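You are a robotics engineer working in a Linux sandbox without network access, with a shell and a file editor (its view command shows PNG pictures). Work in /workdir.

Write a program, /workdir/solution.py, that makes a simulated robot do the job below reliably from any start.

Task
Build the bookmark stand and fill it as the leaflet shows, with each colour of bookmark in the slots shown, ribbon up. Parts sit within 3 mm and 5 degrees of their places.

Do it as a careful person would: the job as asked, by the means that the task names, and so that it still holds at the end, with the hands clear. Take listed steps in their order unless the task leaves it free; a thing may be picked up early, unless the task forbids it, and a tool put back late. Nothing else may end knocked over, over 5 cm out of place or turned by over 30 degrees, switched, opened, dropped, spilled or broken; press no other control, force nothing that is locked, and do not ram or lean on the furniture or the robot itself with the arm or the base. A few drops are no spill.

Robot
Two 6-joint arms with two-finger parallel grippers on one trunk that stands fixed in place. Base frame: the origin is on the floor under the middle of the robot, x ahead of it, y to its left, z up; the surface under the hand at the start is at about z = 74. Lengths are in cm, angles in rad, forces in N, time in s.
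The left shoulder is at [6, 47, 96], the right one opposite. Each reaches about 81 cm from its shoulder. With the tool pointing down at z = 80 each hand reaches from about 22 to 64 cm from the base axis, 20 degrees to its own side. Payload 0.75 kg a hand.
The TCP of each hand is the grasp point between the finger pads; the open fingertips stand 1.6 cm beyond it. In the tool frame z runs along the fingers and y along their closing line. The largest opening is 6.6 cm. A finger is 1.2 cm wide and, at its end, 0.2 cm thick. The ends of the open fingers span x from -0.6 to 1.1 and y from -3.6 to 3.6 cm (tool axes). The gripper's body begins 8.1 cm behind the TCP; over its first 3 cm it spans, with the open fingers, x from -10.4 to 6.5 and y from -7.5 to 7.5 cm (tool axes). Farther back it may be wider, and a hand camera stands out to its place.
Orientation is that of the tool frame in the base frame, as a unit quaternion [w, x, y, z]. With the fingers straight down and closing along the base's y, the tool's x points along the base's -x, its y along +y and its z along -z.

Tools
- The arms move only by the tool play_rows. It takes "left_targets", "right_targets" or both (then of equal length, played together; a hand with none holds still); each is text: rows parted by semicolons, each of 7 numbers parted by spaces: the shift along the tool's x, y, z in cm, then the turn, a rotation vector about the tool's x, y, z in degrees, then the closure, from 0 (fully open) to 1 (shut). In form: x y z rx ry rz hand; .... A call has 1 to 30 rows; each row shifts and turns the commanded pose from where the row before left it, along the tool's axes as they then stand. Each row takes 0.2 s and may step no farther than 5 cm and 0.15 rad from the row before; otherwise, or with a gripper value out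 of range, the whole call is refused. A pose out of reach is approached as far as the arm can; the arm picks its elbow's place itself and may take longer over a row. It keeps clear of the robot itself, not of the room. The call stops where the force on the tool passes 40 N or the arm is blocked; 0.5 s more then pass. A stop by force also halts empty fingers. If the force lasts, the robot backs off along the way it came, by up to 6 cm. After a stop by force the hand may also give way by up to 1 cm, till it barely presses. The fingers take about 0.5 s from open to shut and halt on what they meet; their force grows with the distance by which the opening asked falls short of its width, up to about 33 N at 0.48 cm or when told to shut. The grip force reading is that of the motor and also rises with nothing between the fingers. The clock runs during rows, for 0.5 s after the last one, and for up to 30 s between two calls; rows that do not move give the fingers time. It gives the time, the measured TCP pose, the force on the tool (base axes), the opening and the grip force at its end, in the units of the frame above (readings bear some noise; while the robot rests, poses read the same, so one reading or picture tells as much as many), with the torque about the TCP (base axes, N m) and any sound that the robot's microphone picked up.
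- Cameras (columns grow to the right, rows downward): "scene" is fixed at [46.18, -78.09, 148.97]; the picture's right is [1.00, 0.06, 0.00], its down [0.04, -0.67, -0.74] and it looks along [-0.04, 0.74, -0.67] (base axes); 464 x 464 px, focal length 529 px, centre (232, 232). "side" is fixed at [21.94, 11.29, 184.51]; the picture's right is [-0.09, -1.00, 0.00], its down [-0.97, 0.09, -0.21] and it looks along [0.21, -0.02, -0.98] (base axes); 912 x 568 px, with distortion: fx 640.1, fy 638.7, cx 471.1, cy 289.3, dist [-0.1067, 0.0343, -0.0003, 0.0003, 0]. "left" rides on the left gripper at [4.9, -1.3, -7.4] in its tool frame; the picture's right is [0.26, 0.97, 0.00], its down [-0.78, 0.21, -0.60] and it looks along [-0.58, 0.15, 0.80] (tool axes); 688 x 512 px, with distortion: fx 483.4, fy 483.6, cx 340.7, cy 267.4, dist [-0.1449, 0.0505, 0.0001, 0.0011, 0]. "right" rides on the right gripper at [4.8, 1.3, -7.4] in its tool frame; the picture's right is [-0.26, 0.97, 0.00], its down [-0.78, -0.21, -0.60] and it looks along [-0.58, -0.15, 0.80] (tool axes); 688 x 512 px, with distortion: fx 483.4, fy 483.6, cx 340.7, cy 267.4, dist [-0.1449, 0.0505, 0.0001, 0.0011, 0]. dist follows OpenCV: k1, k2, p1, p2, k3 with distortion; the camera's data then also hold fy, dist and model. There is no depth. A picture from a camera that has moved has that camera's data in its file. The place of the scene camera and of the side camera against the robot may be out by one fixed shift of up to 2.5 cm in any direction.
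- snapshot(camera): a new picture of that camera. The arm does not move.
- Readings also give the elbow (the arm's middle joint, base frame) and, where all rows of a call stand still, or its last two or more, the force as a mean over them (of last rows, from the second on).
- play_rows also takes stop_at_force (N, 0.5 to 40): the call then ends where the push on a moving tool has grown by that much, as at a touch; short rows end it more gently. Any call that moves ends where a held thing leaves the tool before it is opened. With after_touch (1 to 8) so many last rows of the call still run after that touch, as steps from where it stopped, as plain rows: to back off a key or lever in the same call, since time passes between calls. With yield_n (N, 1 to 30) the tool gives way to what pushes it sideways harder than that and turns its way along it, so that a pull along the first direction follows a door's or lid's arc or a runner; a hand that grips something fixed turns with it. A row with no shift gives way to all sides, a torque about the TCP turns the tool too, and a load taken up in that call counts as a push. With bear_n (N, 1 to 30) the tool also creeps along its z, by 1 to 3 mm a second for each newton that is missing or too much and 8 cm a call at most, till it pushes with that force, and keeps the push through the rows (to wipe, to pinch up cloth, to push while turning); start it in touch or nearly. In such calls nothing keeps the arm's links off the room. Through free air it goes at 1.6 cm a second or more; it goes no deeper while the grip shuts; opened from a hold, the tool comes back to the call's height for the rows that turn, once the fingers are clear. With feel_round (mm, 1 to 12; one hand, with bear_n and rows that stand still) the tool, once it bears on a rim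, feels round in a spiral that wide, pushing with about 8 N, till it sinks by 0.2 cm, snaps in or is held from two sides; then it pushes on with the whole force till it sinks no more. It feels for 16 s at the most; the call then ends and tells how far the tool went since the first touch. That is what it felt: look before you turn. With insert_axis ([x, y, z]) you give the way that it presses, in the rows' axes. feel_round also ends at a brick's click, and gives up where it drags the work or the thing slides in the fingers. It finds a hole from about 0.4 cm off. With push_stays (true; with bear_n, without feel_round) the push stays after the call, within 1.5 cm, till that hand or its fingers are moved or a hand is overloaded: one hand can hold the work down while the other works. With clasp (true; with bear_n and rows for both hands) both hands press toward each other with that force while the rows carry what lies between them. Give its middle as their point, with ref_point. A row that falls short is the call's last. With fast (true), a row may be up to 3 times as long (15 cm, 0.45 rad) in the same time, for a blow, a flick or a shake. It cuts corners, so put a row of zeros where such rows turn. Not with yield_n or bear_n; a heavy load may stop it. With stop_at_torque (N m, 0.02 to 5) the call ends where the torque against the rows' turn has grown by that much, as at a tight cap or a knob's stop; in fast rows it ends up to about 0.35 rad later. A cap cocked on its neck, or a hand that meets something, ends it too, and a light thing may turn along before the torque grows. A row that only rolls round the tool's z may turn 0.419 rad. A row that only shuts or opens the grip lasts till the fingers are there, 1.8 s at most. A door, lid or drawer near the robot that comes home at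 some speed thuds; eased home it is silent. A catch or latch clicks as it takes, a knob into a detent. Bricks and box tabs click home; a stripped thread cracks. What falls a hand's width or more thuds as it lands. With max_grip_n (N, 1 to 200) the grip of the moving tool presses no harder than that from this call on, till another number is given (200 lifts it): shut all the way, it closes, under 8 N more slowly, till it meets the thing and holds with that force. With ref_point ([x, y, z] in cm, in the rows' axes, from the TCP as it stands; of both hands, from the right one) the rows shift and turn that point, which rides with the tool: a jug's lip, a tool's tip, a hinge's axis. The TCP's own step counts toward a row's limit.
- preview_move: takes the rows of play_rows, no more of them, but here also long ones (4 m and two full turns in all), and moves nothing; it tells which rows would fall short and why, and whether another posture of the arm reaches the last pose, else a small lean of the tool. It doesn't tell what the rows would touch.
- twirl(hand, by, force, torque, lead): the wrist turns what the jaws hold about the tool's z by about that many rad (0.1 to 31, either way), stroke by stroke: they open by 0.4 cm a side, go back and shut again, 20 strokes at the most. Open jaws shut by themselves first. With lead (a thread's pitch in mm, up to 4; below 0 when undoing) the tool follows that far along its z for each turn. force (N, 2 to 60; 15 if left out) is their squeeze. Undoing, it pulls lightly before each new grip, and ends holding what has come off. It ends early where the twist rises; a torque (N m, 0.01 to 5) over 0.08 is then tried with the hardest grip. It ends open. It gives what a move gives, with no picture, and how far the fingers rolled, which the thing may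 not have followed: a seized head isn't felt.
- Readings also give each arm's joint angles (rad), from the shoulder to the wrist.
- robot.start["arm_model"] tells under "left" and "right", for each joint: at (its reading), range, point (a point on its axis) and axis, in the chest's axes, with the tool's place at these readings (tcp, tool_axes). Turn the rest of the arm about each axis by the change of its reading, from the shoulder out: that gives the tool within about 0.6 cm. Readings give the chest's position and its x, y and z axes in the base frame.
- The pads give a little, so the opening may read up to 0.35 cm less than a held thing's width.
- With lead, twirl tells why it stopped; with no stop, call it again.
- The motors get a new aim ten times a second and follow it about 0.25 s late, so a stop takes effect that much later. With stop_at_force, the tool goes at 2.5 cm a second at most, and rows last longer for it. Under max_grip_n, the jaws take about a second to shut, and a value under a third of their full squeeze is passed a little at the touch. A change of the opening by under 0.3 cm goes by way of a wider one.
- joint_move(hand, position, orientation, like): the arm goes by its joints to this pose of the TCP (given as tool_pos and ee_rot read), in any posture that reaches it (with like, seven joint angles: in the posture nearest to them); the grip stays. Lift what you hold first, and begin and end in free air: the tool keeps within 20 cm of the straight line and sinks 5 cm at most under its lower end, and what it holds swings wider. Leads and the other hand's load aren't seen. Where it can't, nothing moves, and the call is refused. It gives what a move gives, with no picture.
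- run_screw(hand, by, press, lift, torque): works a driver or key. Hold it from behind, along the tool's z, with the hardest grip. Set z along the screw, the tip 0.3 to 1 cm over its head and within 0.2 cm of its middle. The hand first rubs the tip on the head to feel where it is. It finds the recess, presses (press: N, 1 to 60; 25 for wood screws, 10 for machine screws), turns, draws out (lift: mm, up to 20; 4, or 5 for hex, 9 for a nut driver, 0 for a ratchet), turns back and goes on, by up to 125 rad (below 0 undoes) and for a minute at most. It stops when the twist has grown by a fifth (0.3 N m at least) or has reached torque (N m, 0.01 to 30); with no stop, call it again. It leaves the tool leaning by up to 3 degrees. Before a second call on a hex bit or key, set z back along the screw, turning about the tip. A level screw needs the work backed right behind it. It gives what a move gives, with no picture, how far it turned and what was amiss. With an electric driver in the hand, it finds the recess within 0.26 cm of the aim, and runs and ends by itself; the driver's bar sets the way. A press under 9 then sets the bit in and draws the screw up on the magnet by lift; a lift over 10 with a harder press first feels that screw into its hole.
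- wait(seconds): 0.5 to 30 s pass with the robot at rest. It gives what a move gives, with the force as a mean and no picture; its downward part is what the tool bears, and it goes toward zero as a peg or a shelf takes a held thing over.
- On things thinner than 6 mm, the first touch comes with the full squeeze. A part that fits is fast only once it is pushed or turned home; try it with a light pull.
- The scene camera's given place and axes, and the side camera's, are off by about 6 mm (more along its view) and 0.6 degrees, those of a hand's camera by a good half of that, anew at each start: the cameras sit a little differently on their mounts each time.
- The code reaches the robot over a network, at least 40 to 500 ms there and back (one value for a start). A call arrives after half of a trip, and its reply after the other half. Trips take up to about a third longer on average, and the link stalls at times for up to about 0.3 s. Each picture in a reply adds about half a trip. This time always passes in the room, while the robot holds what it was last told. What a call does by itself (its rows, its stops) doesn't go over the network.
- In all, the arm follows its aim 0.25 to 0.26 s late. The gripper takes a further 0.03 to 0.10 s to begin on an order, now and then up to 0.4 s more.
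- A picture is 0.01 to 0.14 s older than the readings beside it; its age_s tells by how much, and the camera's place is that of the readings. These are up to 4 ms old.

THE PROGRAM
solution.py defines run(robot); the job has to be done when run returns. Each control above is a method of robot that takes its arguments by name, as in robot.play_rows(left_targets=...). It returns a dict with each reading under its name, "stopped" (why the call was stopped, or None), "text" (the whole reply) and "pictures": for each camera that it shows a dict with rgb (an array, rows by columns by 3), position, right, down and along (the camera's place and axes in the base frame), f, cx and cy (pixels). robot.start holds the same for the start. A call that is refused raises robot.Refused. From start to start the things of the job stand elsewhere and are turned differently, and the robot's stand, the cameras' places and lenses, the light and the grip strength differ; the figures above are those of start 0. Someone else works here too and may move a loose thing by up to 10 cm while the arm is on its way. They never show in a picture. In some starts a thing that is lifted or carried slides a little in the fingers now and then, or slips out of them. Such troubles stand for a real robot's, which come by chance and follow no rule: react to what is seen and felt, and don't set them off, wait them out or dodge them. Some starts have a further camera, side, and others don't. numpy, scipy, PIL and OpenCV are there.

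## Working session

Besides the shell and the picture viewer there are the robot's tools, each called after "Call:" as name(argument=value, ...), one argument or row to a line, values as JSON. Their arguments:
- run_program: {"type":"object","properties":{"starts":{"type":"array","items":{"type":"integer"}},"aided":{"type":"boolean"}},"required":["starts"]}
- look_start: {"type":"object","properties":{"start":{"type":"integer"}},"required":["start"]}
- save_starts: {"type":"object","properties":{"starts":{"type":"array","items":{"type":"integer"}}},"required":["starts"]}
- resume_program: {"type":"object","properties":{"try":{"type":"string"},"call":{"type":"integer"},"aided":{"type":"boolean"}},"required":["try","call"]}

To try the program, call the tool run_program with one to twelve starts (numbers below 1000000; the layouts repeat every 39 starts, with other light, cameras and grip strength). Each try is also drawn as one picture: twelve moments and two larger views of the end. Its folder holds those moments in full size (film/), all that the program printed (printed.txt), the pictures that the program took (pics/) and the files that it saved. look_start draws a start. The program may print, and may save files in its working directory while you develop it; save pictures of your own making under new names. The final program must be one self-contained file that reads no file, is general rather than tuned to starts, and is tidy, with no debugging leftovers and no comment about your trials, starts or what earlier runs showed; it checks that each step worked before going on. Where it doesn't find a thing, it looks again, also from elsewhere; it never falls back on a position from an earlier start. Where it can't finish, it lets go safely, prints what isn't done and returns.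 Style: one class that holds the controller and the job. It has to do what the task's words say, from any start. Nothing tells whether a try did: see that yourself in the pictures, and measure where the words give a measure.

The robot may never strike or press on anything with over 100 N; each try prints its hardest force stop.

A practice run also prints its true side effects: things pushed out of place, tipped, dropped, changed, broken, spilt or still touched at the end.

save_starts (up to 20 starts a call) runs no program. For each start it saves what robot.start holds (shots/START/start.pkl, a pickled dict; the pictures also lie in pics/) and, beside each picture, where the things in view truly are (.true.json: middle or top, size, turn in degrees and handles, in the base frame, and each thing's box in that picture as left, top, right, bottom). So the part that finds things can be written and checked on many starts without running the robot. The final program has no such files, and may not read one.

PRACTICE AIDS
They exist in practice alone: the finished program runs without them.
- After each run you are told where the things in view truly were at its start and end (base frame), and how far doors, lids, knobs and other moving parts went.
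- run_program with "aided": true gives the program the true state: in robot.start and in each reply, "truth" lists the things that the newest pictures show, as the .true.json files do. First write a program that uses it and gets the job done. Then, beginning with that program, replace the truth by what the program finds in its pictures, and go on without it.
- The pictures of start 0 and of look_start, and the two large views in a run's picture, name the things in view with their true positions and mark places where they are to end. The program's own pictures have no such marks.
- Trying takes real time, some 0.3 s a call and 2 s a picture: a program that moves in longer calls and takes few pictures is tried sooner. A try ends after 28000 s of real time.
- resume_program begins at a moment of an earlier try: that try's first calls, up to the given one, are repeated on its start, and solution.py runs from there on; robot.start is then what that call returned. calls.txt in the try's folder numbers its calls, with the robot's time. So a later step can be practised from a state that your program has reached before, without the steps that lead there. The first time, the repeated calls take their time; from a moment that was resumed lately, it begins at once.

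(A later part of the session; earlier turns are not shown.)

Call:
run_program(
  starts=[114,115,116,117,118,119,120,121,122,123,124,125],
  aided=true,
)

```text
start 114: the program ran to its end; ended at 945 s after 529 calls; force stops 0; side effects: none; picture: runs/039_start114/film.png
truly, at the start (base frame, cm): bookmark stand base middle [51.6, -2.8, 74.7], turned 57.0 degrees; stepped side middle [63.9, 34.7, 80.1], turned -90.0 degrees; stepped side middle [63.9, 20.3, 80.1], turned -90.0 degrees; slotted rail middle [40.6, 31.1, 75.1], turned -94.0 degrees; slotted rail middle [50.7, 27.5, 75.9], turned -90.0 degrees; pink sign middle [55.3, 27.5, 76.8], turned -90.0 degrees; blue back board middle [59.5, 27.5, 77.6], turned -90.0 degrees; green bookmark middle [58.2, -34.9, 82.7], turned -90.0 degrees; pink bookmark middle [49.2, -40.7, 82.7], turned -90.0 degrees; yellow bookmark middle [48.8, -23.3, 82.7], turned -90.0 degrees; blue bookmark middle [57.8, -29.1, 82.7], turned -90.0 degrees; yellow bookmark middle [58.2, -40.7, 82.7], turned -90.0 degrees; blue bookmark middle [49.2, -34.9, 82.7], turned -90.0 degrees; green bookmark middle [49.2, -29.1, 82.7], turned -90.0 degrees; pink bookmark middle [58.2, -23.3, 82.7], turned -90.0 degrees; wood parts board middle [54.5, 27.5, 75.9], turned -90.0 degrees
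truly, at the end (base frame, cm): bookmark stand base middle [29.9, 4.3, 74.7], turned 88.0 degrees; stepped side middle [29.6, -6.9, 77.7], turned -2.0 degrees; stepped side middle [30.3, 15.5, 77.7], turned -2.0 degrees; slotted rail middle [33.4, 4.2, 80.5], turned 88.0 degrees; slotted rail middle [27.8, 4.4, 77.3], turned -92.0 degrees; pink sign middle [24.6, 4.5, 77.6], turned -92.0 degrees; blue back board middle [35.3, 4.1, 81.4], turned -92.0 degrees; green bookmark middle [33.1, 1.6, 87.8], turned 88.0 degrees; pink bookmark middle [27.9, 7.0, 84.6], turned 88.0 degrees; yellow bookmark middle [27.9, 1.9, 84.6], turned 88.0 degrees; blue bookmark middle [33.5, 6.8, 87.8], turned 88.0 degrees; yellow bookmark middle [33.6, 11.9, 87.8], turned 89.0 degrees; blue bookmark middle [27.8, -3.3, 84.6], turned 88.0 degrees; green bookmark middle [27.9, 12.1, 84.6], turned 88.0 degrees; pink bookmark middle [32.8, -3.5, 87.8], turned 88.0 degrees; bookmark holder middle [53.5, -32.0, 75.6], turned -90.0 degrees
The stand is built and filled.

start 115: the program ran to its end; ended at 1050 s after 604 calls; force stops 0; side effects: none; picture: runs/039_start115/film.png
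truly, at the start (base frame, cm): bookmark stand base middle [52.0, -1.0, 74.7], turned 29.0 degrees; stepped side middle [63.9, 34.7, 80.1], turned -90.0 degrees; stepped side middle [63.9, 20.3, 80.1], turned -90.0 degrees; slotted rail middle [34.3, 27.5, 75.1], turned 121.0 degrees; slotted rail middle [50.7, 27.5, 75.9], turned -90.0 degrees; pink sign middle [55.3, 27.5, 76.8], turned -90.0 degrees; blue back board middle [59.5, 27.5, 77.6], turned -90.0 degrees; green bookmark middle [58.4, -36.4, 82.7], turned -86.0 degrees; pink bookmark middle [49.9, -42.8, 82.7], turned -86.0 degrees; yellow bookmark middle [48.3, -25.5, 82.7], turned -86.0 degrees; blue bookmark middle [57.7, -30.6, 82.7], turned -86.0 degrees; yellow bookmark middle [58.8, -42.2, 82.7], turned -86.0 degrees; blue bookmark middle [49.4, -37.0, 82.7], turned -86.0 degrees; green bookmark middle [49.0, -31.3, 82.7], turned -86.0 degrees; pink bookmark middle [57.6, -24.8, 82.7], turned -86.0 degrees
truly, at the end (base frame, cm): bookmark stand base middle [30.0, 4.0, 74.7], turned 88.0 degrees; stepped side middle [29.6, -7.1, 77.7], turned -2.0 degrees; stepped side middle [30.5, 15.2, 77.7], turned -2.0 degrees; slotted rail middle [27.9, 4.2, 77.3], turned 88.0 degrees; slotted rail middle [33.5, 3.9, 80.5], turned 88.0 degrees; pink sign middle [24.6, 4.2, 77.6], turned -92.0 degrees; blue back board middle [35.4, 3.8, 81.4], turned -92.0 degrees; green bookmark middle [33.4, 1.4, 87.8], turned 88.0 degrees; pink bookmark middle [28.2, 6.8, 84.6], turned 88.0 degrees; yellow bookmark middle [28.0, 1.7, 84.6], turned 87.0 degrees; blue bookmark middle [33.8, 6.4, 87.8], turned 88.0 degrees; yellow bookmark middle [33.9, 11.6, 87.8], turned 88.0 degrees; blue bookmark middle [27.5,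 -3.4, 84.6], turned 87.0 degrees; green bookmark middle [28.0, 11.9, 84.6], turned 88.0 degrees; pink bookmark middle [32.9, -3.7, 87.8], turned 88.0 degrees; bookmark holder middle [53.6, -33.8, 75.6], turned -86.0 degrees
Trouble: the rail 2 has moved.
Trouble: the holder came up with the bookmark 2.
The stand is built and filled.

start 116: the program ran to its end; ended at 1023 s after 552 calls; force stops 0; side effects: none; picture: runs/039_start116/film.png
truly, at the start (base frame, cm): bookmark stand base middle [43.4, -3.1, 74.7], turned -147.0 degrees; stepped side middle [58.9, 34.7, 80.1], turned -90.0 degrees; stepped side middle [58.9, 20.3, 80.1], turned -90.0 degrees; slotted rail middle [37.1, 28.2, 75.1], turned -91.0 degrees; slotted rail middle [45.7, 27.5, 75.9], turned -90.0 degrees; pink sign middle [50.3, 27.5, 76.8], turned -90.0 degrees; blue back board middle [54.5, 27.5, 77.6], turned -90.0 degrees; green bookmark middle [53.2, -34.9, 82.7], turned -90.0 degrees; pink bookmark middle [44.2, -40.7, 82.7], turned -90.0 degrees; yellow bookmark middle [43.8, -23.3, 82.7], turned -90.0 degrees; blue bookmark middle [52.8, -29.1, 82.7], turned -90.0 degrees; yellow bookmark middle [53.2, -40.7, 82.7], turned -90.0 degrees; blue bookmark middle [44.2, -34.9, 82.7], turned -90.0 degrees; green bookmark middle [44.2, -29.1, 82.7], turned -90.0 degrees; pink bookmark middle [53.2, -23.3, 82.7], turned -90.0 degrees; wood parts board middle [49.5, 27.5, 75.9], turned -90.0 degrees
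truly, at the end (base frame, cm): bookmark stand base middle [29.0, 3.6, 74.7], turned -91.0 degrees; stepped side middle [28.7, -7.5, 77.7], turned -1.0 degrees; stepped side middle [29.3, 14.8, 77.7], turned -1.0 degrees; slotted rail middle [32.4, 3.6, 80.5], turned 89.0 degrees; slotted rail middle [26.8, 3.7, 77.3], turned 89.0 degrees; pink sign middle [23.6, 3.8, 77.6], turned -91.0 degrees; blue back board middle [34.4, 3.5, 81.4], turned -91.0 degrees; green bookmark middle [32.1, 1.0, 87.8], turned 89.0 degrees; pink bookmark middle [27.1, 6.3, 84.6], turned 88.0 degrees; yellow bookmark middle [26.6, 1.2, 84.6], turned 89.0 degrees; blue bookmark middle [32.3, 6.1, 87.8], turned 89.0 degrees; yellow bookmark middle [32.7, 11.3, 87.8], turned 89.0 degrees; blue bookmark middle [26.7, -3.8, 84.6], turned 88.0 degrees; green bookmark middle [26.9, 11.4, 84.6], turned 89.0 degrees; pink bookmark middle [32.2, -4.1, 87.8], turned 88.0 degrees; bookmark holder middle [48.5, -32.0, 75.6], turned -90.0 degrees
The stand is built and filled.

start 117: the program ran to its end; ended at 1034 s after 546 calls; force stops 0; side effects: none; picture: runs/039_start117/film.png
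truly, at the start (base frame, cm): bookmark stand base middle [49.9, -6.3, 74.7], turned -161.0 degrees; stepped side middle [63.9, 34.7, 80.1], turned -90.0 degrees; stepped side middle [63.9, 20.3, 80.1], turned -90.0 degrees; slotted rail middle [38.8, 29.9, 75.6], turned 130.0 degrees; slotted rail middle [50.7, 27.5, 75.9], turned -90.0 degrees; pink sign middle [55.3, 27.5, 76.8], turned -90.0 degrees; blue back board middle [59.5, 27.5, 77.6], turned -90.0 degrees; green bookmark middle [58.1, -37.0, 82.7], turned -91.0 degrees; pink bookmark middle [49.0, -42.7, 82.7], turned -91.0 degrees; yellow bookmark middle [48.9, -25.3, 82.7], turned -91.0 degrees; blue bookmark middle [57.8, -31.2, 82.7], turned -91.0 degrees; yellow bookmark middle [58.0, -42.8, 82.7], turned -91.0 degrees; blue bookmark middle [49.1, -36.9, 82.7], turned -91.0 degrees; green bookmark middle [49.1, -31.1, 82.7], turned -91.0 degrees; pink bookmark middle [58.2, -25.4, 82.7], turned -91.0 degrees; wood parts board middle [54.5, 27.5, 75.9], turned -90.0 degrees
truly, at the end (base frame, cm): bookmark stand base middle [29.7, 3.9, 74.7], turned -92.0 degrees; stepped side middle [29.3, -7.3, 77.7], turned -2.0 degrees; stepped side middle [30.1, 15.1, 77.7], turned -2.0 degrees; slotted rail middle [27.5, 4.0, 77.3], turned -92.0 degrees; slotted rail middle [33.1, 3.8, 80.5], turned -92.0 degrees; pink sign middle [24.3, 4.0, 77.6], turned -92.0 degrees; blue back board middle [35.1, 3.7, 81.4], turned -92.0 degrees; green bookmark middle [33.2, 1.3, 87.8], turned 88.0 degrees; pink bookmark middle [27.7, 6.5, 84.6], turned 88.0 degrees; yellow bookmark middle [27.7, 1.4, 84.6], turned 88.0 degrees; blue bookmark middle [33.4, 6.4, 87.8], turned 88.0 degrees; yellow bookmark middle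 [33.3, 11.4, 87.8], turned 88.0 degrees; blue bookmark middle [27.5, -3.6, 84.6], turned 88.0 degrees; green bookmark middle [28.0, 11.6, 84.6], turned 88.0 degrees; pink bookmark middle [32.9, -3.9, 87.8], turned 88.0 degrees; bookmark holder middle [53.5, -34.1, 75.6], turned -91.0 degrees
Trouble: the rail 2 slipped out of the fingers.
The stand is built and filled.

start 118: the program ran to its end; ended at 862 s after 490 calls; force stops 0; side effects: none; picture: runs/039_start118/film.png
truly, at the start (base frame, cm): bookmark stand base middle [40.7, -7.3, 74.7], turned 9.0 degrees; stepped side middle [63.9, 34.7, 80.1], turned -90.0 degrees; stepped side middle [63.9, 20.3, 80.1], turned -90.0 degrees; slotted rail middle [35.3, 33.0, 75.1], turned -67.0 degrees; slotted rail middle [50.7, 27.5, 75.9], turned -90.0 degrees; pink sign middle [55.3, 27.5, 76.8], turned -90.0 degrees; blue back board middle [59.5, 27.5, 77.6], turned -90.0 degrees; green bookmark middle [57.7, -37.4, 82.7], turned -93.0 degrees; pink bookmark middle [48.4, -42.7, 82.7], turned -93.0 degrees; yellow bookmark middle [48.9, -25.3, 82.7], turned -93.0 degrees; blue bookmark middle [57.7, -31.6, 82.7], turned -93.0 degrees; yellow bookmark middle [57.4, -43.2, 82.7], turned -93.0 degrees; blue bookmark middle [48.7, -36.9, 82.7], turned -93.0 degrees; green bookmark middle [49.0, -31.1, 82.7], turned -93.0 degrees; pink bookmark middle [58.2, -25.8, 82.7], turned -93.0 degrees; bookmark holder middle [53.2, -34.2, 75.6], turned -93.0 degrees
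truly, at the end (base frame, cm): bookmark stand base middle [29.9, 3.8, 74.7], turned 88.0 degrees; stepped side middle [29.6, -7.4, 77.7], turned -2.0 degrees; stepped side middle [30.3, 15.0, 77.7], turned -2.0 degrees; slotted rail middle [27.7, 3.8, 77.3], turned -92.0 degrees; slotted rail middle [33.3, 3.7, 80.5], turned -92.0 degrees; pink sign middle [24.5, 3.9, 77.6], turned -92.0 degrees; blue back board middle [35.3, 3.6, 81.4], turned -92.0 degrees; green bookmark middle [33.0, 1.1, 87.8], turned -92.0 degrees; pink bookmark middle [28.0, 6.3, 84.6], turned -92.0 degrees; yellow bookmark middle [27.4, 1.2, 84.6], turned 88.0 degrees; blue bookmark middle [33.4, 6.1, 87.8], turned -91.0 degrees; yellow bookmark middle [33.5, 11.3, 87.8], turned -91.0 degrees; blue bookmark middle [27.2, -3.9, 84.6], turned 88.0 degrees; green bookmark middle [27.8, 11.4, 84.6], turned -92.0 degrees; pink bookmark middle [32.9, -4.0, 87.8], turned -92.0 degrees; bookmark holder middle [53.1, -34.2, 75.6], turned -93.0 degrees
The stand is built and filled.

start 119: the program ran to its end; ended at 969 s after 516 calls; force stops 0; side effects: none; picture: runs/039_start119/film.png
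truly, at the start (base frame, cm): bookmark stand base middle [49.0, -6.3, 74.7], turned -91.0 degrees; stepped side middle [58.9, 29.7, 80.1], turned -90.0 degrees; stepped side middle [58.9, 15.3, 80.1], turned -90.0 degrees; slotted rail middle [35.7, -7.8, 75.1], turned -78.0 degrees; slotted rail middle [45.7, 22.5, 75.9], turned -90.0 degrees; pink sign middle [50.3, 22.5, 76.8], turned -90.0 degrees; blue back board middle [54.5, 22.5, 77.6], turned -90.0 degrees; green bookmark middle [54.1, -40.7, 82.7], turned -79.0 degrees; pink bookmark middle [46.4, -48.1, 82.7], turned -79.0 degrees; yellow bookmark middle [42.7, -31.1, 82.7], turned -79.0 degrees; blue bookmark middle [52.7, -35.0, 82.7], turned -79.0 degrees; yellow bookmark middle [55.2, -46.4, 82.7], turned -79.0 degrees; blue bookmark middle [45.3, -42.4, 82.7], turned -79.0 degrees; green bookmark middle [44.2, -36.7, 82.7], turned -79.0 degrees; pink bookmark middle [51.9, -29.3, 82.7], turned -79.0 degrees; bookmark holder middle [49.0, -38.7, 75.6], turned -79.0 degrees
truly, at the end (base frame, cm): bookmark stand base middle [28.9, 3.8, 74.7], turned -90.0 degrees; stepped side middle [29.0, -7.4, 77.7], turned 0.0 degrees; stepped side middle [28.8, 15.0, 77.7], turned 0.0 degrees; slotted rail middle [26.7, 3.8, 77.3], turned -90.0 degrees; slotted rail middle [32.3, 3.8, 80.5], turned 90.0 degrees; pink sign middle [23.5, 3.7, 77.6], turned -90.0 degrees; blue back board middle [34.3, 3.8, 81.4], turned -90.0 degrees; green bookmark middle [32.5, 1.3, 87.8], turned -90.0 degrees; pink bookmark middle [26.8, 6.4, 84.6], turned -90.0 degrees; yellow bookmark middle [26.5, 1.2, 84.6], turned -90.0 degrees; blue bookmark middle [32.0, 6.3, 87.8], turned -90.0 degrees; yellow bookmark middle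 [32.5, 11.5, 87.8], turned -90.0 degrees; blue bookmark middle [26.9, -3.9, 84.6], turned -90.0 degrees; green bookmark middle [26.6, 11.5, 84.6], turned -90.0 degrees; pink bookmark middle [32.1, -3.9, 87.8], turned -90.0 degrees; bookmark holder middle [49.0, -38.7, 75.6], turned -79.0 degrees
The stand is built and filled.

start 120: the program ran to its end; ended at 1118 s after 553 calls; force stops 0; side effects: none; picture: runs/039_start120/film.png
truly, at the start (base frame, cm): bookmark stand base middle [50.0, -2.1, 74.7], turned 180.0 degrees; stepped side middle [63.9, 34.7, 80.1], turned -90.0 degrees; stepped side middle [63.9, 20.3, 80.1], turned -90.0 degrees; slotted rail middle [37.0, 21.3, 75.5], turned 57.0 degrees; slotted rail middle [50.7, 27.5, 75.9], turned -90.0 degrees; pink sign middle [55.3, 27.5, 76.8], turned -90.0 degrees; blue back board middle [59.5, 27.5, 77.6], turned -90.0 degrees; green bookmark middle [58.4, -35.6, 82.7], turned -87.0 degrees; pink bookmark middle [49.7, -41.8, 82.7], turned -87.0 degrees; yellow bookmark middle [48.5, -24.5, 82.7], turned -87.0 degrees; blue bookmark middle [57.8, -29.8, 82.7], turned -87.0 degrees; yellow bookmark middle [58.7, -41.4, 82.7], turned -87.0 degrees; blue bookmark middle [49.4, -36.1, 82.7], turned -87.0 degrees; green bookmark middle [49.1, -30.3, 82.7], turned -87.0 degrees; pink bookmark middle [57.8, -24.0, 82.7], turned -87.0 degrees; bookmark holder middle [53.6, -32.9, 75.6], turned -87.0 degrees
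truly, at the end (base frame, cm): bookmark stand base middle [29.8, 3.6, 74.7], turned -92.0 degrees; stepped side middle [29.4, -7.6, 77.7], turned -2.0 degrees; stepped side middle [30.3, 14.8, 77.7], turned -2.0 degrees; slotted rail middle [27.7, 3.7, 77.3], turned -92.0 degrees; slotted rail middle [33.2, 3.4, 80.5], turned -92.0 degrees; pink sign middle [24.4, 3.8, 77.6], turned -92.0 degrees; blue back board middle [35.2, 3.4, 81.4], turned -92.0 degrees; green bookmark middle [33.1, 0.8, 87.8], turned 88.0 degrees; pink bookmark middle [28.0, 6.2, 84.6], turned 88.0 degrees; yellow bookmark middle [27.8, 1.1, 84.6], turned 88.0 degrees; blue bookmark middle [33.5, 6.0, 87.8], turned 88.0 degrees; yellow bookmark middle [33.8, 11.0, 87.8], turned 88.0 degrees; blue bookmark middle [27.5, -4.1, 84.6], turned 88.0 degrees; green bookmark middle [28.2, 11.3, 84.6], turned 88.0 degrees; pink bookmark middle [32.8, -4.3, 87.8], turned 87.0 degrees; bookmark holder middle [53.6, -32.9, 75.6], turned -87.0 degrees
Trouble: the rail 2 has moved.
The stand is built and filled.

start 121: the program ran to its end; ended at 1374 s after 652 calls; force stops 0; side effects: none; picture: runs/039_start121/film.png
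truly, at the start (base frame, cm): bookmark stand base middle [53.2, -6.4, 74.7], turned -88.0 degrees; stepped side middle [63.9, 34.7, 80.1], turned -90.0 degrees; stepped side middle [63.9, 20.3, 80.1], turned -90.0 degrees; slotted rail middle [34.2, -0.1, 75.1], turned 57.0 degrees; slotted rail middle [43.0, 32.7, 75.9], turned 53.0 degrees; pink sign middle [55.3, 27.5, 76.8], turned -90.0 degrees; blue back board middle [59.5, 27.5, 77.6], turned -90.0 degrees; green bookmark middle [58.1, -37.0, 82.7], turned -91.0 degrees; pink bookmark middle [49.1, -42.7, 82.7], turned -91.0 degrees; yellow bookmark middle [48.9, -25.3, 82.7], turned -91.0 degrees; blue bookmark middle [57.9, -31.2, 82.7], turned -91.0 degrees; yellow bookmark middle [58.1, -42.8, 82.7], turned -91.0 degrees; blue bookmark middle [49.1, -36.9, 82.7], turned -91.0 degrees; green bookmark middle [49.2, -31.1, 82.7], turned -91.0 degrees; pink bookmark middle [58.2, -25.4, 82.7], turned -91.0 degrees; bookmark holder middle [53.5, -34.0, 75.6], turned -91.0 degrees
truly, at the end (base frame, cm): bookmark stand base middle [29.9, 4.0, 74.7], turned -92.0 degrees; stepped side middle [29.6, -7.1, 77.7], turned -2.0 degrees; stepped side middle [30.2, 15.3, 77.7], turned -2.0 degrees; slotted rail middle [27.7, 4.2, 77.3], turned 88.0 degrees; slotted rail middle [33.3, 4.0, 80.5], turned -91.0 degrees; pink sign middle [24.5, 4.2, 77.6], turned -91.0 degrees; blue back board middle [35.3, 4.0, 81.4], turned -91.0 degrees; green bookmark middle [32.9, 1.4, 87.8], turned 89.0 degrees; pink bookmark middle [27.8, 6.8, 84.6], turned 88.0 degrees; yellow bookmark middle [27.8, 1.6, 84.6], turned 88.0 degrees; blue bookmark middle [33.0, 6.5, 87.8], turned 89.0 degrees; yellow bookmark middle [33.7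, 11.7, 87.8], turned 89.0 degrees; blue bookmark middle [27.7, -3.5, 84.6], turned 88.0 degrees; green bookmark middle [27.8, 11.7, 84.6], turned 88.0 degrees; pink bookmark middle [33.3, -3.7, 87.8], turned 88.0 degrees; bookmark holder middle [47.7, -32.2, 75.6], turned -69.0 degrees
Trouble: the rail 2 has moved.
Trouble: the rail 2 slipped out of the fingers.
The stand is built and filled.

start 122: the program ran to its end; ended at 1008 s after 579 calls; force stops 0; side effects: none; picture: runs/039_start122/film.png
truly, at the start (base frame, cm): bookmark stand base middle [44.1, -2.5, 74.7], turned -167.0 degrees; stepped side middle [63.9, 34.7, 80.1], turned -90.0 degrees; stepped side middle [63.9, 20.3, 80.1], turned -90.0 degrees; slotted rail middle [36.5, 21.7, 75.5], turned -126.0 degrees; slotted rail middle [50.7, 27.5, 75.9], turned -90.0 degrees; pink sign middle [55.3, 27.5, 76.8], turned -90.0 degrees; blue back board middle [59.5, 27.5, 77.6], turned -90.0 degrees; green bookmark middle [58.2, -34.9, 82.7], turned -90.0 degrees; pink bookmark middle [49.2, -40.7, 82.7], turned -90.0 degrees; yellow bookmark middle [48.8, -23.3, 82.7], turned -90.0 degrees; blue bookmark middle [57.8, -29.1, 82.7], turned -90.0 degrees; yellow bookmark middle [58.2, -40.7, 82.7], turned -90.0 degrees; blue bookmark middle [49.2, -34.9, 82.7], turned -90.0 degrees; green bookmark middle [49.2, -29.1, 82.7], turned -90.0 degrees; pink bookmark middle [58.2, -23.3, 82.7], turned -90.0 degrees; bookmark holder middle [53.5, -32.0, 75.6], turned -90.0 degrees
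truly, at the end (base frame, cm): bookmark stand base middle [29.7, 3.8, 74.7], turned -93.0 degrees; stepped side middle [29.2, -7.3, 77.7], turned -3.0 degrees; stepped side middle [30.2, 15.1, 77.7], turned -3.0 degrees; slotted rail middle [27.5, 3.9, 77.3], turned 87.0 degrees; slotted rail middle [33.2, 3.7, 80.5], turned 87.0 degrees; pink sign middle [24.3, 4.1, 77.6], turned -92.0 degrees; blue back board middle [35.1, 3.6, 81.4], turned -93.0 degrees; green bookmark middle [33.2, 1.3, 87.8], turned -93.0 degrees; pink bookmark middle [27.7, 6.5, 84.6], turned -93.0 degrees; yellow bookmark middle [27.6, 1.4, 84.6], turned 87.0 degrees; blue bookmark middle [33.3, 6.4, 87.8], turned -92.0 degrees; yellow bookmark middle [33.7, 11.4, 87.8], turned -93.0 degrees; blue bookmark middle [27.2, -3.8, 84.6], turned -94.0 degrees; green bookmark middle [28.1, 11.6, 84.6], turned -93.0 degrees; pink bookmark middle [33.0, -3.8, 87.8], turned -93.0 degrees; bookmark holder middle [53.5, -32.0, 75.6], turned -90.0 degrees
Trouble: the rail 2 has moved.
The stand is built and filled.

start 123: the program ran to its end; ended at 1284 s after 685 calls; force stops 0; side effects: none; picture: runs/039_start123/film.png
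truly, at the start (base frame, cm): bookmark stand base middle [44.2, 11.3, 74.7], turned 172.0 degrees; stepped side middle [58.9, 44.7, 80.1], turned -90.0 degrees; stepped side middle [58.9, 30.3, 80.1], turned -90.0 degrees; slotted rail middle [40.3, 37.5, 75.9], turned -90.0 degrees; slotted rail middle [34.0, 34.1, 75.1], turned -90.0 degrees; pink sign middle [50.3, 37.5, 76.8], turned -90.0 degrees; blue back board middle [54.5, 37.5, 77.6], turned -90.0 degrees; green bookmark middle [53.1, -26.7, 82.7], turned -90.0 degrees; pink bookmark middle [44.1, -32.6, 82.7], turned -90.0 degrees; yellow bookmark middle [43.8, -15.2, 82.7], turned -90.0 degrees; blue bookmark middle [52.8, -20.9, 82.7], turned -90.0 degrees; yellow bookmark middle [53.1, -32.5, 82.7], turned -90.0 degrees; blue bookmark middle [44.1, -26.8, 82.7], turned -90.0 degrees; green bookmark middle [44.1, -21.0, 82.7], turned -90.0 degrees; pink bookmark middle [53.1, -15.1, 82.7], turned -90.0 degrees; wood parts board middle [49.5, 37.5, 75.9], turned -90.0 degrees
truly, at the end (base frame, cm): bookmark stand base middle [29.7, 4.3, 74.7], turned 92.0 degrees; stepped side middle [30.1, -6.9, 77.7], turned 2.0 degrees; stepped side middle [29.4, 15.5, 77.7], turned 2.0 degrees; slotted rail middle [33.2, 4.5, 80.5], turned -88.0 degrees; slotted rail middle [27.6, 4.3, 77.3], turned 92.0 degrees; pink sign middle [24.3, 4.1, 77.6], turned -88.0 degrees; blue back board middle [35.1, 4.4, 81.4], turned -88.0 degrees; green bookmark middle [33.1, 2.0, 87.8], turned 92.0 degrees; pink bookmark middle [27.8, 6.8, 84.6], turned 92.0 degrees; yellow bookmark middle [27.4, 1.8, 84.6], turned 92.0 degrees; blue bookmark middle [32.8, 7.0, 87.8], turned 92.0 degrees; yellow bookmark middle [33.2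, 12.2, 87.8], turned 92.0 degrees; blue bookmark middle [27.8, -3.3, 84.6], turned 91.0 degrees; green bookmark middle [27.6, 12.0, 84.6], turned 92.0 degrees; pink bookmark middle [33.2, -3.1, 87.8], turned 92.0 degrees; wood parts board middle [49.5, 37.5, 75.9], turned -90.0 degrees
The stand is built and filled.

start 124: the program ran to its end; ended at 987 s after 528 calls; force stops 0; side effects: none; picture: runs/039_start124/film.png
truly, at the start (base frame, cm): bookmark stand base middle [48.6, 5.7, 74.7], turned -140.0 degrees; stepped side middle [63.9, 44.7, 80.1], turned -90.0 degrees; stepped side middle [63.9, 30.3, 80.1], turned -90.0 degrees; slotted rail middle [46.3, 36.4, 75.9], turned 77.0 degrees; slotted rail middle [33.4, 42.5, 75.1], turned -69.0 degrees; pink sign middle [55.3, 37.5, 76.8], turned -90.0 degrees; blue back board middle [59.5, 37.5, 77.6], turned -90.0 degrees; green bookmark middle [59.4, -26.3, 82.7], turned -83.0 degrees; pink bookmark middle [51.3, -33.2, 82.7], turned -83.0 degrees; yellow bookmark middle [48.7, -16.0, 82.7], turned -83.0 degrees; blue bookmark middle [58.4, -20.6, 82.7], turned -83.0 degrees; yellow bookmark middle [60.2, -32.1, 82.7], turned -83.0 degrees; blue bookmark middle [50.5, -27.5, 82.7], turned -83.0 degrees; green bookmark middle [49.8, -21.7, 82.7], turned -83.0 degrees; pink bookmark middle [58.0, -14.8, 82.7], turned -83.0 degrees; wood parts board middle [54.5, 37.5, 75.9], turned -90.0 degrees
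truly, at the end (base frame, cm): bookmark stand base middle [29.7, 3.5, 74.7], turned -93.0 degrees; stepped side middle [29.1, -7.6, 77.7], turned -3.0 degrees; stepped side middle [30.3, 14.7, 77.7], turned -3.0 degrees; slotted rail middle [33.1, 3.4, 80.5], turned -93.0 degrees; slotted rail middle [27.5, 3.7, 77.3], turned 87.0 degrees; pink sign middle [24.3, 3.8, 77.6], turned -93.0 degrees; blue back board middle [35.1, 3.3, 81.4], turned -93.0 degrees; green bookmark middle [32.7, 0.8, 87.8], turned -93.0 degrees; pink bookmark middle [27.4, 6.2, 84.6], turned 87.0 degrees; yellow bookmark middle [27.2, 1.2, 84.6], turned -93.0 degrees; blue bookmark middle [33.2, 6.0, 87.8], turned -93.0 degrees; yellow bookmark middle [33.5, 11.1, 87.8], turned -93.0 degrees; blue bookmark middle [27.3, -4.0, 84.6], turned 87.0 degrees; green bookmark middle [27.9, 11.3, 84.6], turned 86.0 degrees; pink bookmark middle [32.8, -4.3, 87.8], turned -93.0 degrees; wood parts board middle [54.3, 37.5, 75.9], turned -90.0 degrees
The stand is built and filled.

start 125: the program ran to its end; ended at 909 s after 495 calls; force stops 0; side effects: none; picture: runs/039_start125/film.png
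truly, at the start (base frame, cm): bookmark stand base middle [38.6, 11.4, 74.7], turned 105.0 degrees; stepped side middle [58.8, 50.2, 80.1], turned -90.0 degrees; stepped side middle [58.9, 35.8, 80.1], turned -90.0 degrees; slotted rail middle [36.7, 46.7, 75.7], turned 70.0 degrees; slotted rail middle [45.7, 42.9, 75.9], turned -90.0 degrees; pink sign middle [50.3, 43.0, 76.8], turned -90.0 degrees; blue back board middle [54.5, 43.0, 77.6], turned -90.0 degrees; green bookmark middle [53.2, -20.6, 82.7], turned -86.0 degrees; pink bookmark middle [44.6, -27.0, 82.7], turned -86.0 degrees; yellow bookmark middle [43.2, -9.7, 82.7], turned -86.0 degrees; blue bookmark middle [52.5, -14.8, 82.7], turned -86.0 degrees; yellow bookmark middle [53.6, -26.4, 82.7], turned -86.0 degrees; blue bookmark middle [44.2, -21.2, 82.7], turned -86.0 degrees; green bookmark middle [43.9, -15.4, 82.7], turned -86.0 degrees; pink bookmark middle [52.5, -9.0, 82.7], turned -86.0 degrees; wood parts board middle [49.5, 42.9, 75.9], turned -90.0 degrees
truly, at the end (base frame, cm): bookmark stand base middle [29.7, 4.1, 74.7], turned 91.0 degrees; stepped side middle [29.8, -7.1, 77.7], turned 0.0 degrees; stepped side middle [29.6, 15.3, 77.7], turned 0.0 degrees; slotted rail middle [27.6, 4.1, 77.3], turned 90.0 degrees; slotted rail middle [33.2, 4.2, 80.5], turned -90.0 degrees; pink sign middle [24.3, 4.1, 77.6], turned -90.0 degrees; blue back board middle [35.1, 4.2, 81.4], turned -90.0 degrees; green bookmark middle [33.0, 1.7, 87.8], turned -90.0 degrees; pink bookmark middle [27.7, 6.6, 84.6], turned -90.0 degrees; yellow bookmark middle [27.6, 1.7, 84.6], turned -91.0 degrees; blue bookmark middle [33.2, 6.7, 87.8], turned -90.0 degrees; yellow bookmark middle [32.8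, 11.8, 87.8], turned -89.0 degrees; blue bookmark middle [27.6, -3.5, 84.6], turned -91.0 degrees; green bookmark middle [27.7, 11.9, 84.6], turned -90.0 degrees; pink bookmark middle [33.1, -3.4, 87.8], turned -90.0 degrees; wood parts board middle [49.4, 42.9, 75.9], turned -90.0 degrees
The stand is built and filled.
```

```bash
cd /workdir/dev; ls; wc -l *.py | tail -50
```

```text
__pycache__
a1.py
a10.py
a11.py
a12.py
a2.py
a3.py
a4.py
a5.py
a6.py
a7.py
a8.py
a9.py
arm.py
b1.py
b2.py
b3.py
b4.py
b5.py
b6.py
bak031
bak036
base0.py
bl.py
bl2.py
build.py
c1.py
c2.py
c3.py
c4.py
c5.py
c6.py
c7.py
c8.py
core.py
core_ctx4.bak
d1.py
d10.py
d11.py
d12.py
d13.py
d14.py
d15.py
d16.py
d17.py
d18.py
d19.py
d2.py
d20.py
d21.py
d22.py
d3.py
d4.py
d5.py
d6.py
d7.py
d8.py
d9.py
disc.py
dry.py
dsum.py
e.py
e1.py
e2.py
e3.py
e4.py
e5.py
e6.py
ed.py
exp1.py
exp10.py
exp11.py
exp12.py
exp2.py
exp3.py
exp4.py
exp5.py
exp6.py
exp7.py
exp8.py
exp9.py
find.py
find_ctx4.bak
foot.py
geo.py
hook.py
job.py
job_ctx4.bak
keep_015.py
keep_final_027.py
keep_final_029.py
keep_final_030.py
keep_final_031.py
keep_final_036.py
kin.py
layouts.pkl
lg
mc.py
mc2.py
mc3.py
o1.txt
o2.txt
parts.py
plan.py
prof.py
rep.py
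resume.txt
rs.py
rs2.py
show.py
sm
sol.py
t0.py
truth.py
tt.py
v0.py
vis.py
     3 dsum.py
    22 e.py
   158 e1.py
    34 e2.py
    62 e3.py
    93 e4.py
    28 e5.py
     3 e6.py
     5 ed.py
    56 exp1.py
    11 exp10.py
    13 exp11.py
    12 exp12.py
    40 exp2.py
    16 exp3.py
    37 exp4.py
    19 exp5.py
    12 exp6.py
    15 exp7.py
     4 exp8.py
     4 exp9.py
   176 find.py
    15 foot.py
   142 geo.py
    65 hook.py
   569 job.py
  1616 keep_015.py
  1746 keep_final_027.py
  1754 keep_final_029.py
  1772 keep_final_030.py
  1789 keep_final_031.py
  1859 keep_final_036.py
    24 kin.py
    31 mc.py
    26 mc2.py
    21 mc3.py
   122 parts.py
   134 plan.py
    16 prof.py
    37 rep.py
    22 rs.py
    22 rs2.py
    26 show.py
  1924 sol.py
    81 t0.py
    11 truth.py
    10 tt.py
    34 v0.py
   284 vis.py
 16381 total
```

```bash
cd /workdir/dev; OMP_NUM_THREADS=1 python3 tt.py 039_121 2>&1 | head -60; cat ./lg; cat tt.py
```

```text
0001 k stand base [53.2, -6.4, 74.7] 0 -88.0
0001 slotted rail [34.2, -0.1, 75.1] 0 57.0
0001 slotted rail [43.0, 32.7, 75.9] 5 53.0
0001 kmark holder [53.5, -34.0, 75.6] 0 -91.0
0035 slotted rail [33.5, 40.0, 75.1] 0 -119.0
0053 k stand base [29.9, 4.0, 74.7] 0 -92.0
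0053  parts board [54.5, 27.5, 75.9] 0 -90.0
0065 kmark holder [47.8, -32.2, 75.6] 0 -69.0
0150 slotted rail [31.7, 4.0, 84.6] 12 -92.0
0153 slotted rail [33.0, 4.0, 83.0] 12 -92.0
0159 slotted rail [33.2, 3.9, 81.9] 12 -91.0
0161 slotted rail [33.1, 3.9, 81.1] 12 -92.0
0167 slotted rail [33.2, 3.9, 80.5] 0 -91.0
0172 slotted rail [32.4, 33.1, 75.1] 0 -116.0
0191 slotted rail [35.6, 31.3, 75.2] 90 -111.0
0210 slotted rail [46.6, 27.6, 75.9] 0 -89.0
0224 slotted rail [27.5, 4.2, 80.7] 0 89.0
0227 slotted rail [27.4, 4.0, 79.6] 1 88.0
0233 slotted rail [27.6, 4.0, 78.6] 1 88.0
0235 slotted rail [27.7, 4.1, 77.7] 1 88.0
#!/bin/bash
# lg RUN_START [grep-args] : log without SEE/cand lines
d=$(ls -d /workdir/runs/${1/_/_start} | tail -1); shift
grep -v " SEE \| cand \| colour \|stops so far\|File \|self\.\|Traceback\|raise \|^  *[~^]" $d/log.txt | tr -s ' ' | sed 's/\[ /[/g; s/ \]/]/g; s/\b0\.\([0-9]\)/.\1/g; s/|[0-9]*|//' | grep "${@:-.}" | cut -c1-260
"""tt.py RUN_START [name-part ..]: changes of true poses over time"""
import sys,glob,pickle,numpy as np
d=sorted(glob.glob('/workdir/runs/'+sys.argv[1].replace('_','_start')))[-1];keys=sys.argv[2:] or ['rail','parts board','holder','stand base']
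seen=[]
for f in sorted(glob.glob(d+'/st/*.pkl')):
    for t in pickle.load(open(f,'rb'))[3] or []:
        if any(k in t['name'] for k in keys):
            v=np.array([*t['centre'],t['tilt']/10,t['yaw']/10])
            if not any(n==t['name'] and np.abs(v-w).max()<.45 for n,w in seen):
                seen.append((t['name'],v));print(f[-8:-4],t['name'][-12:],t['centre'],t['tilt'],t['yaw'])
```

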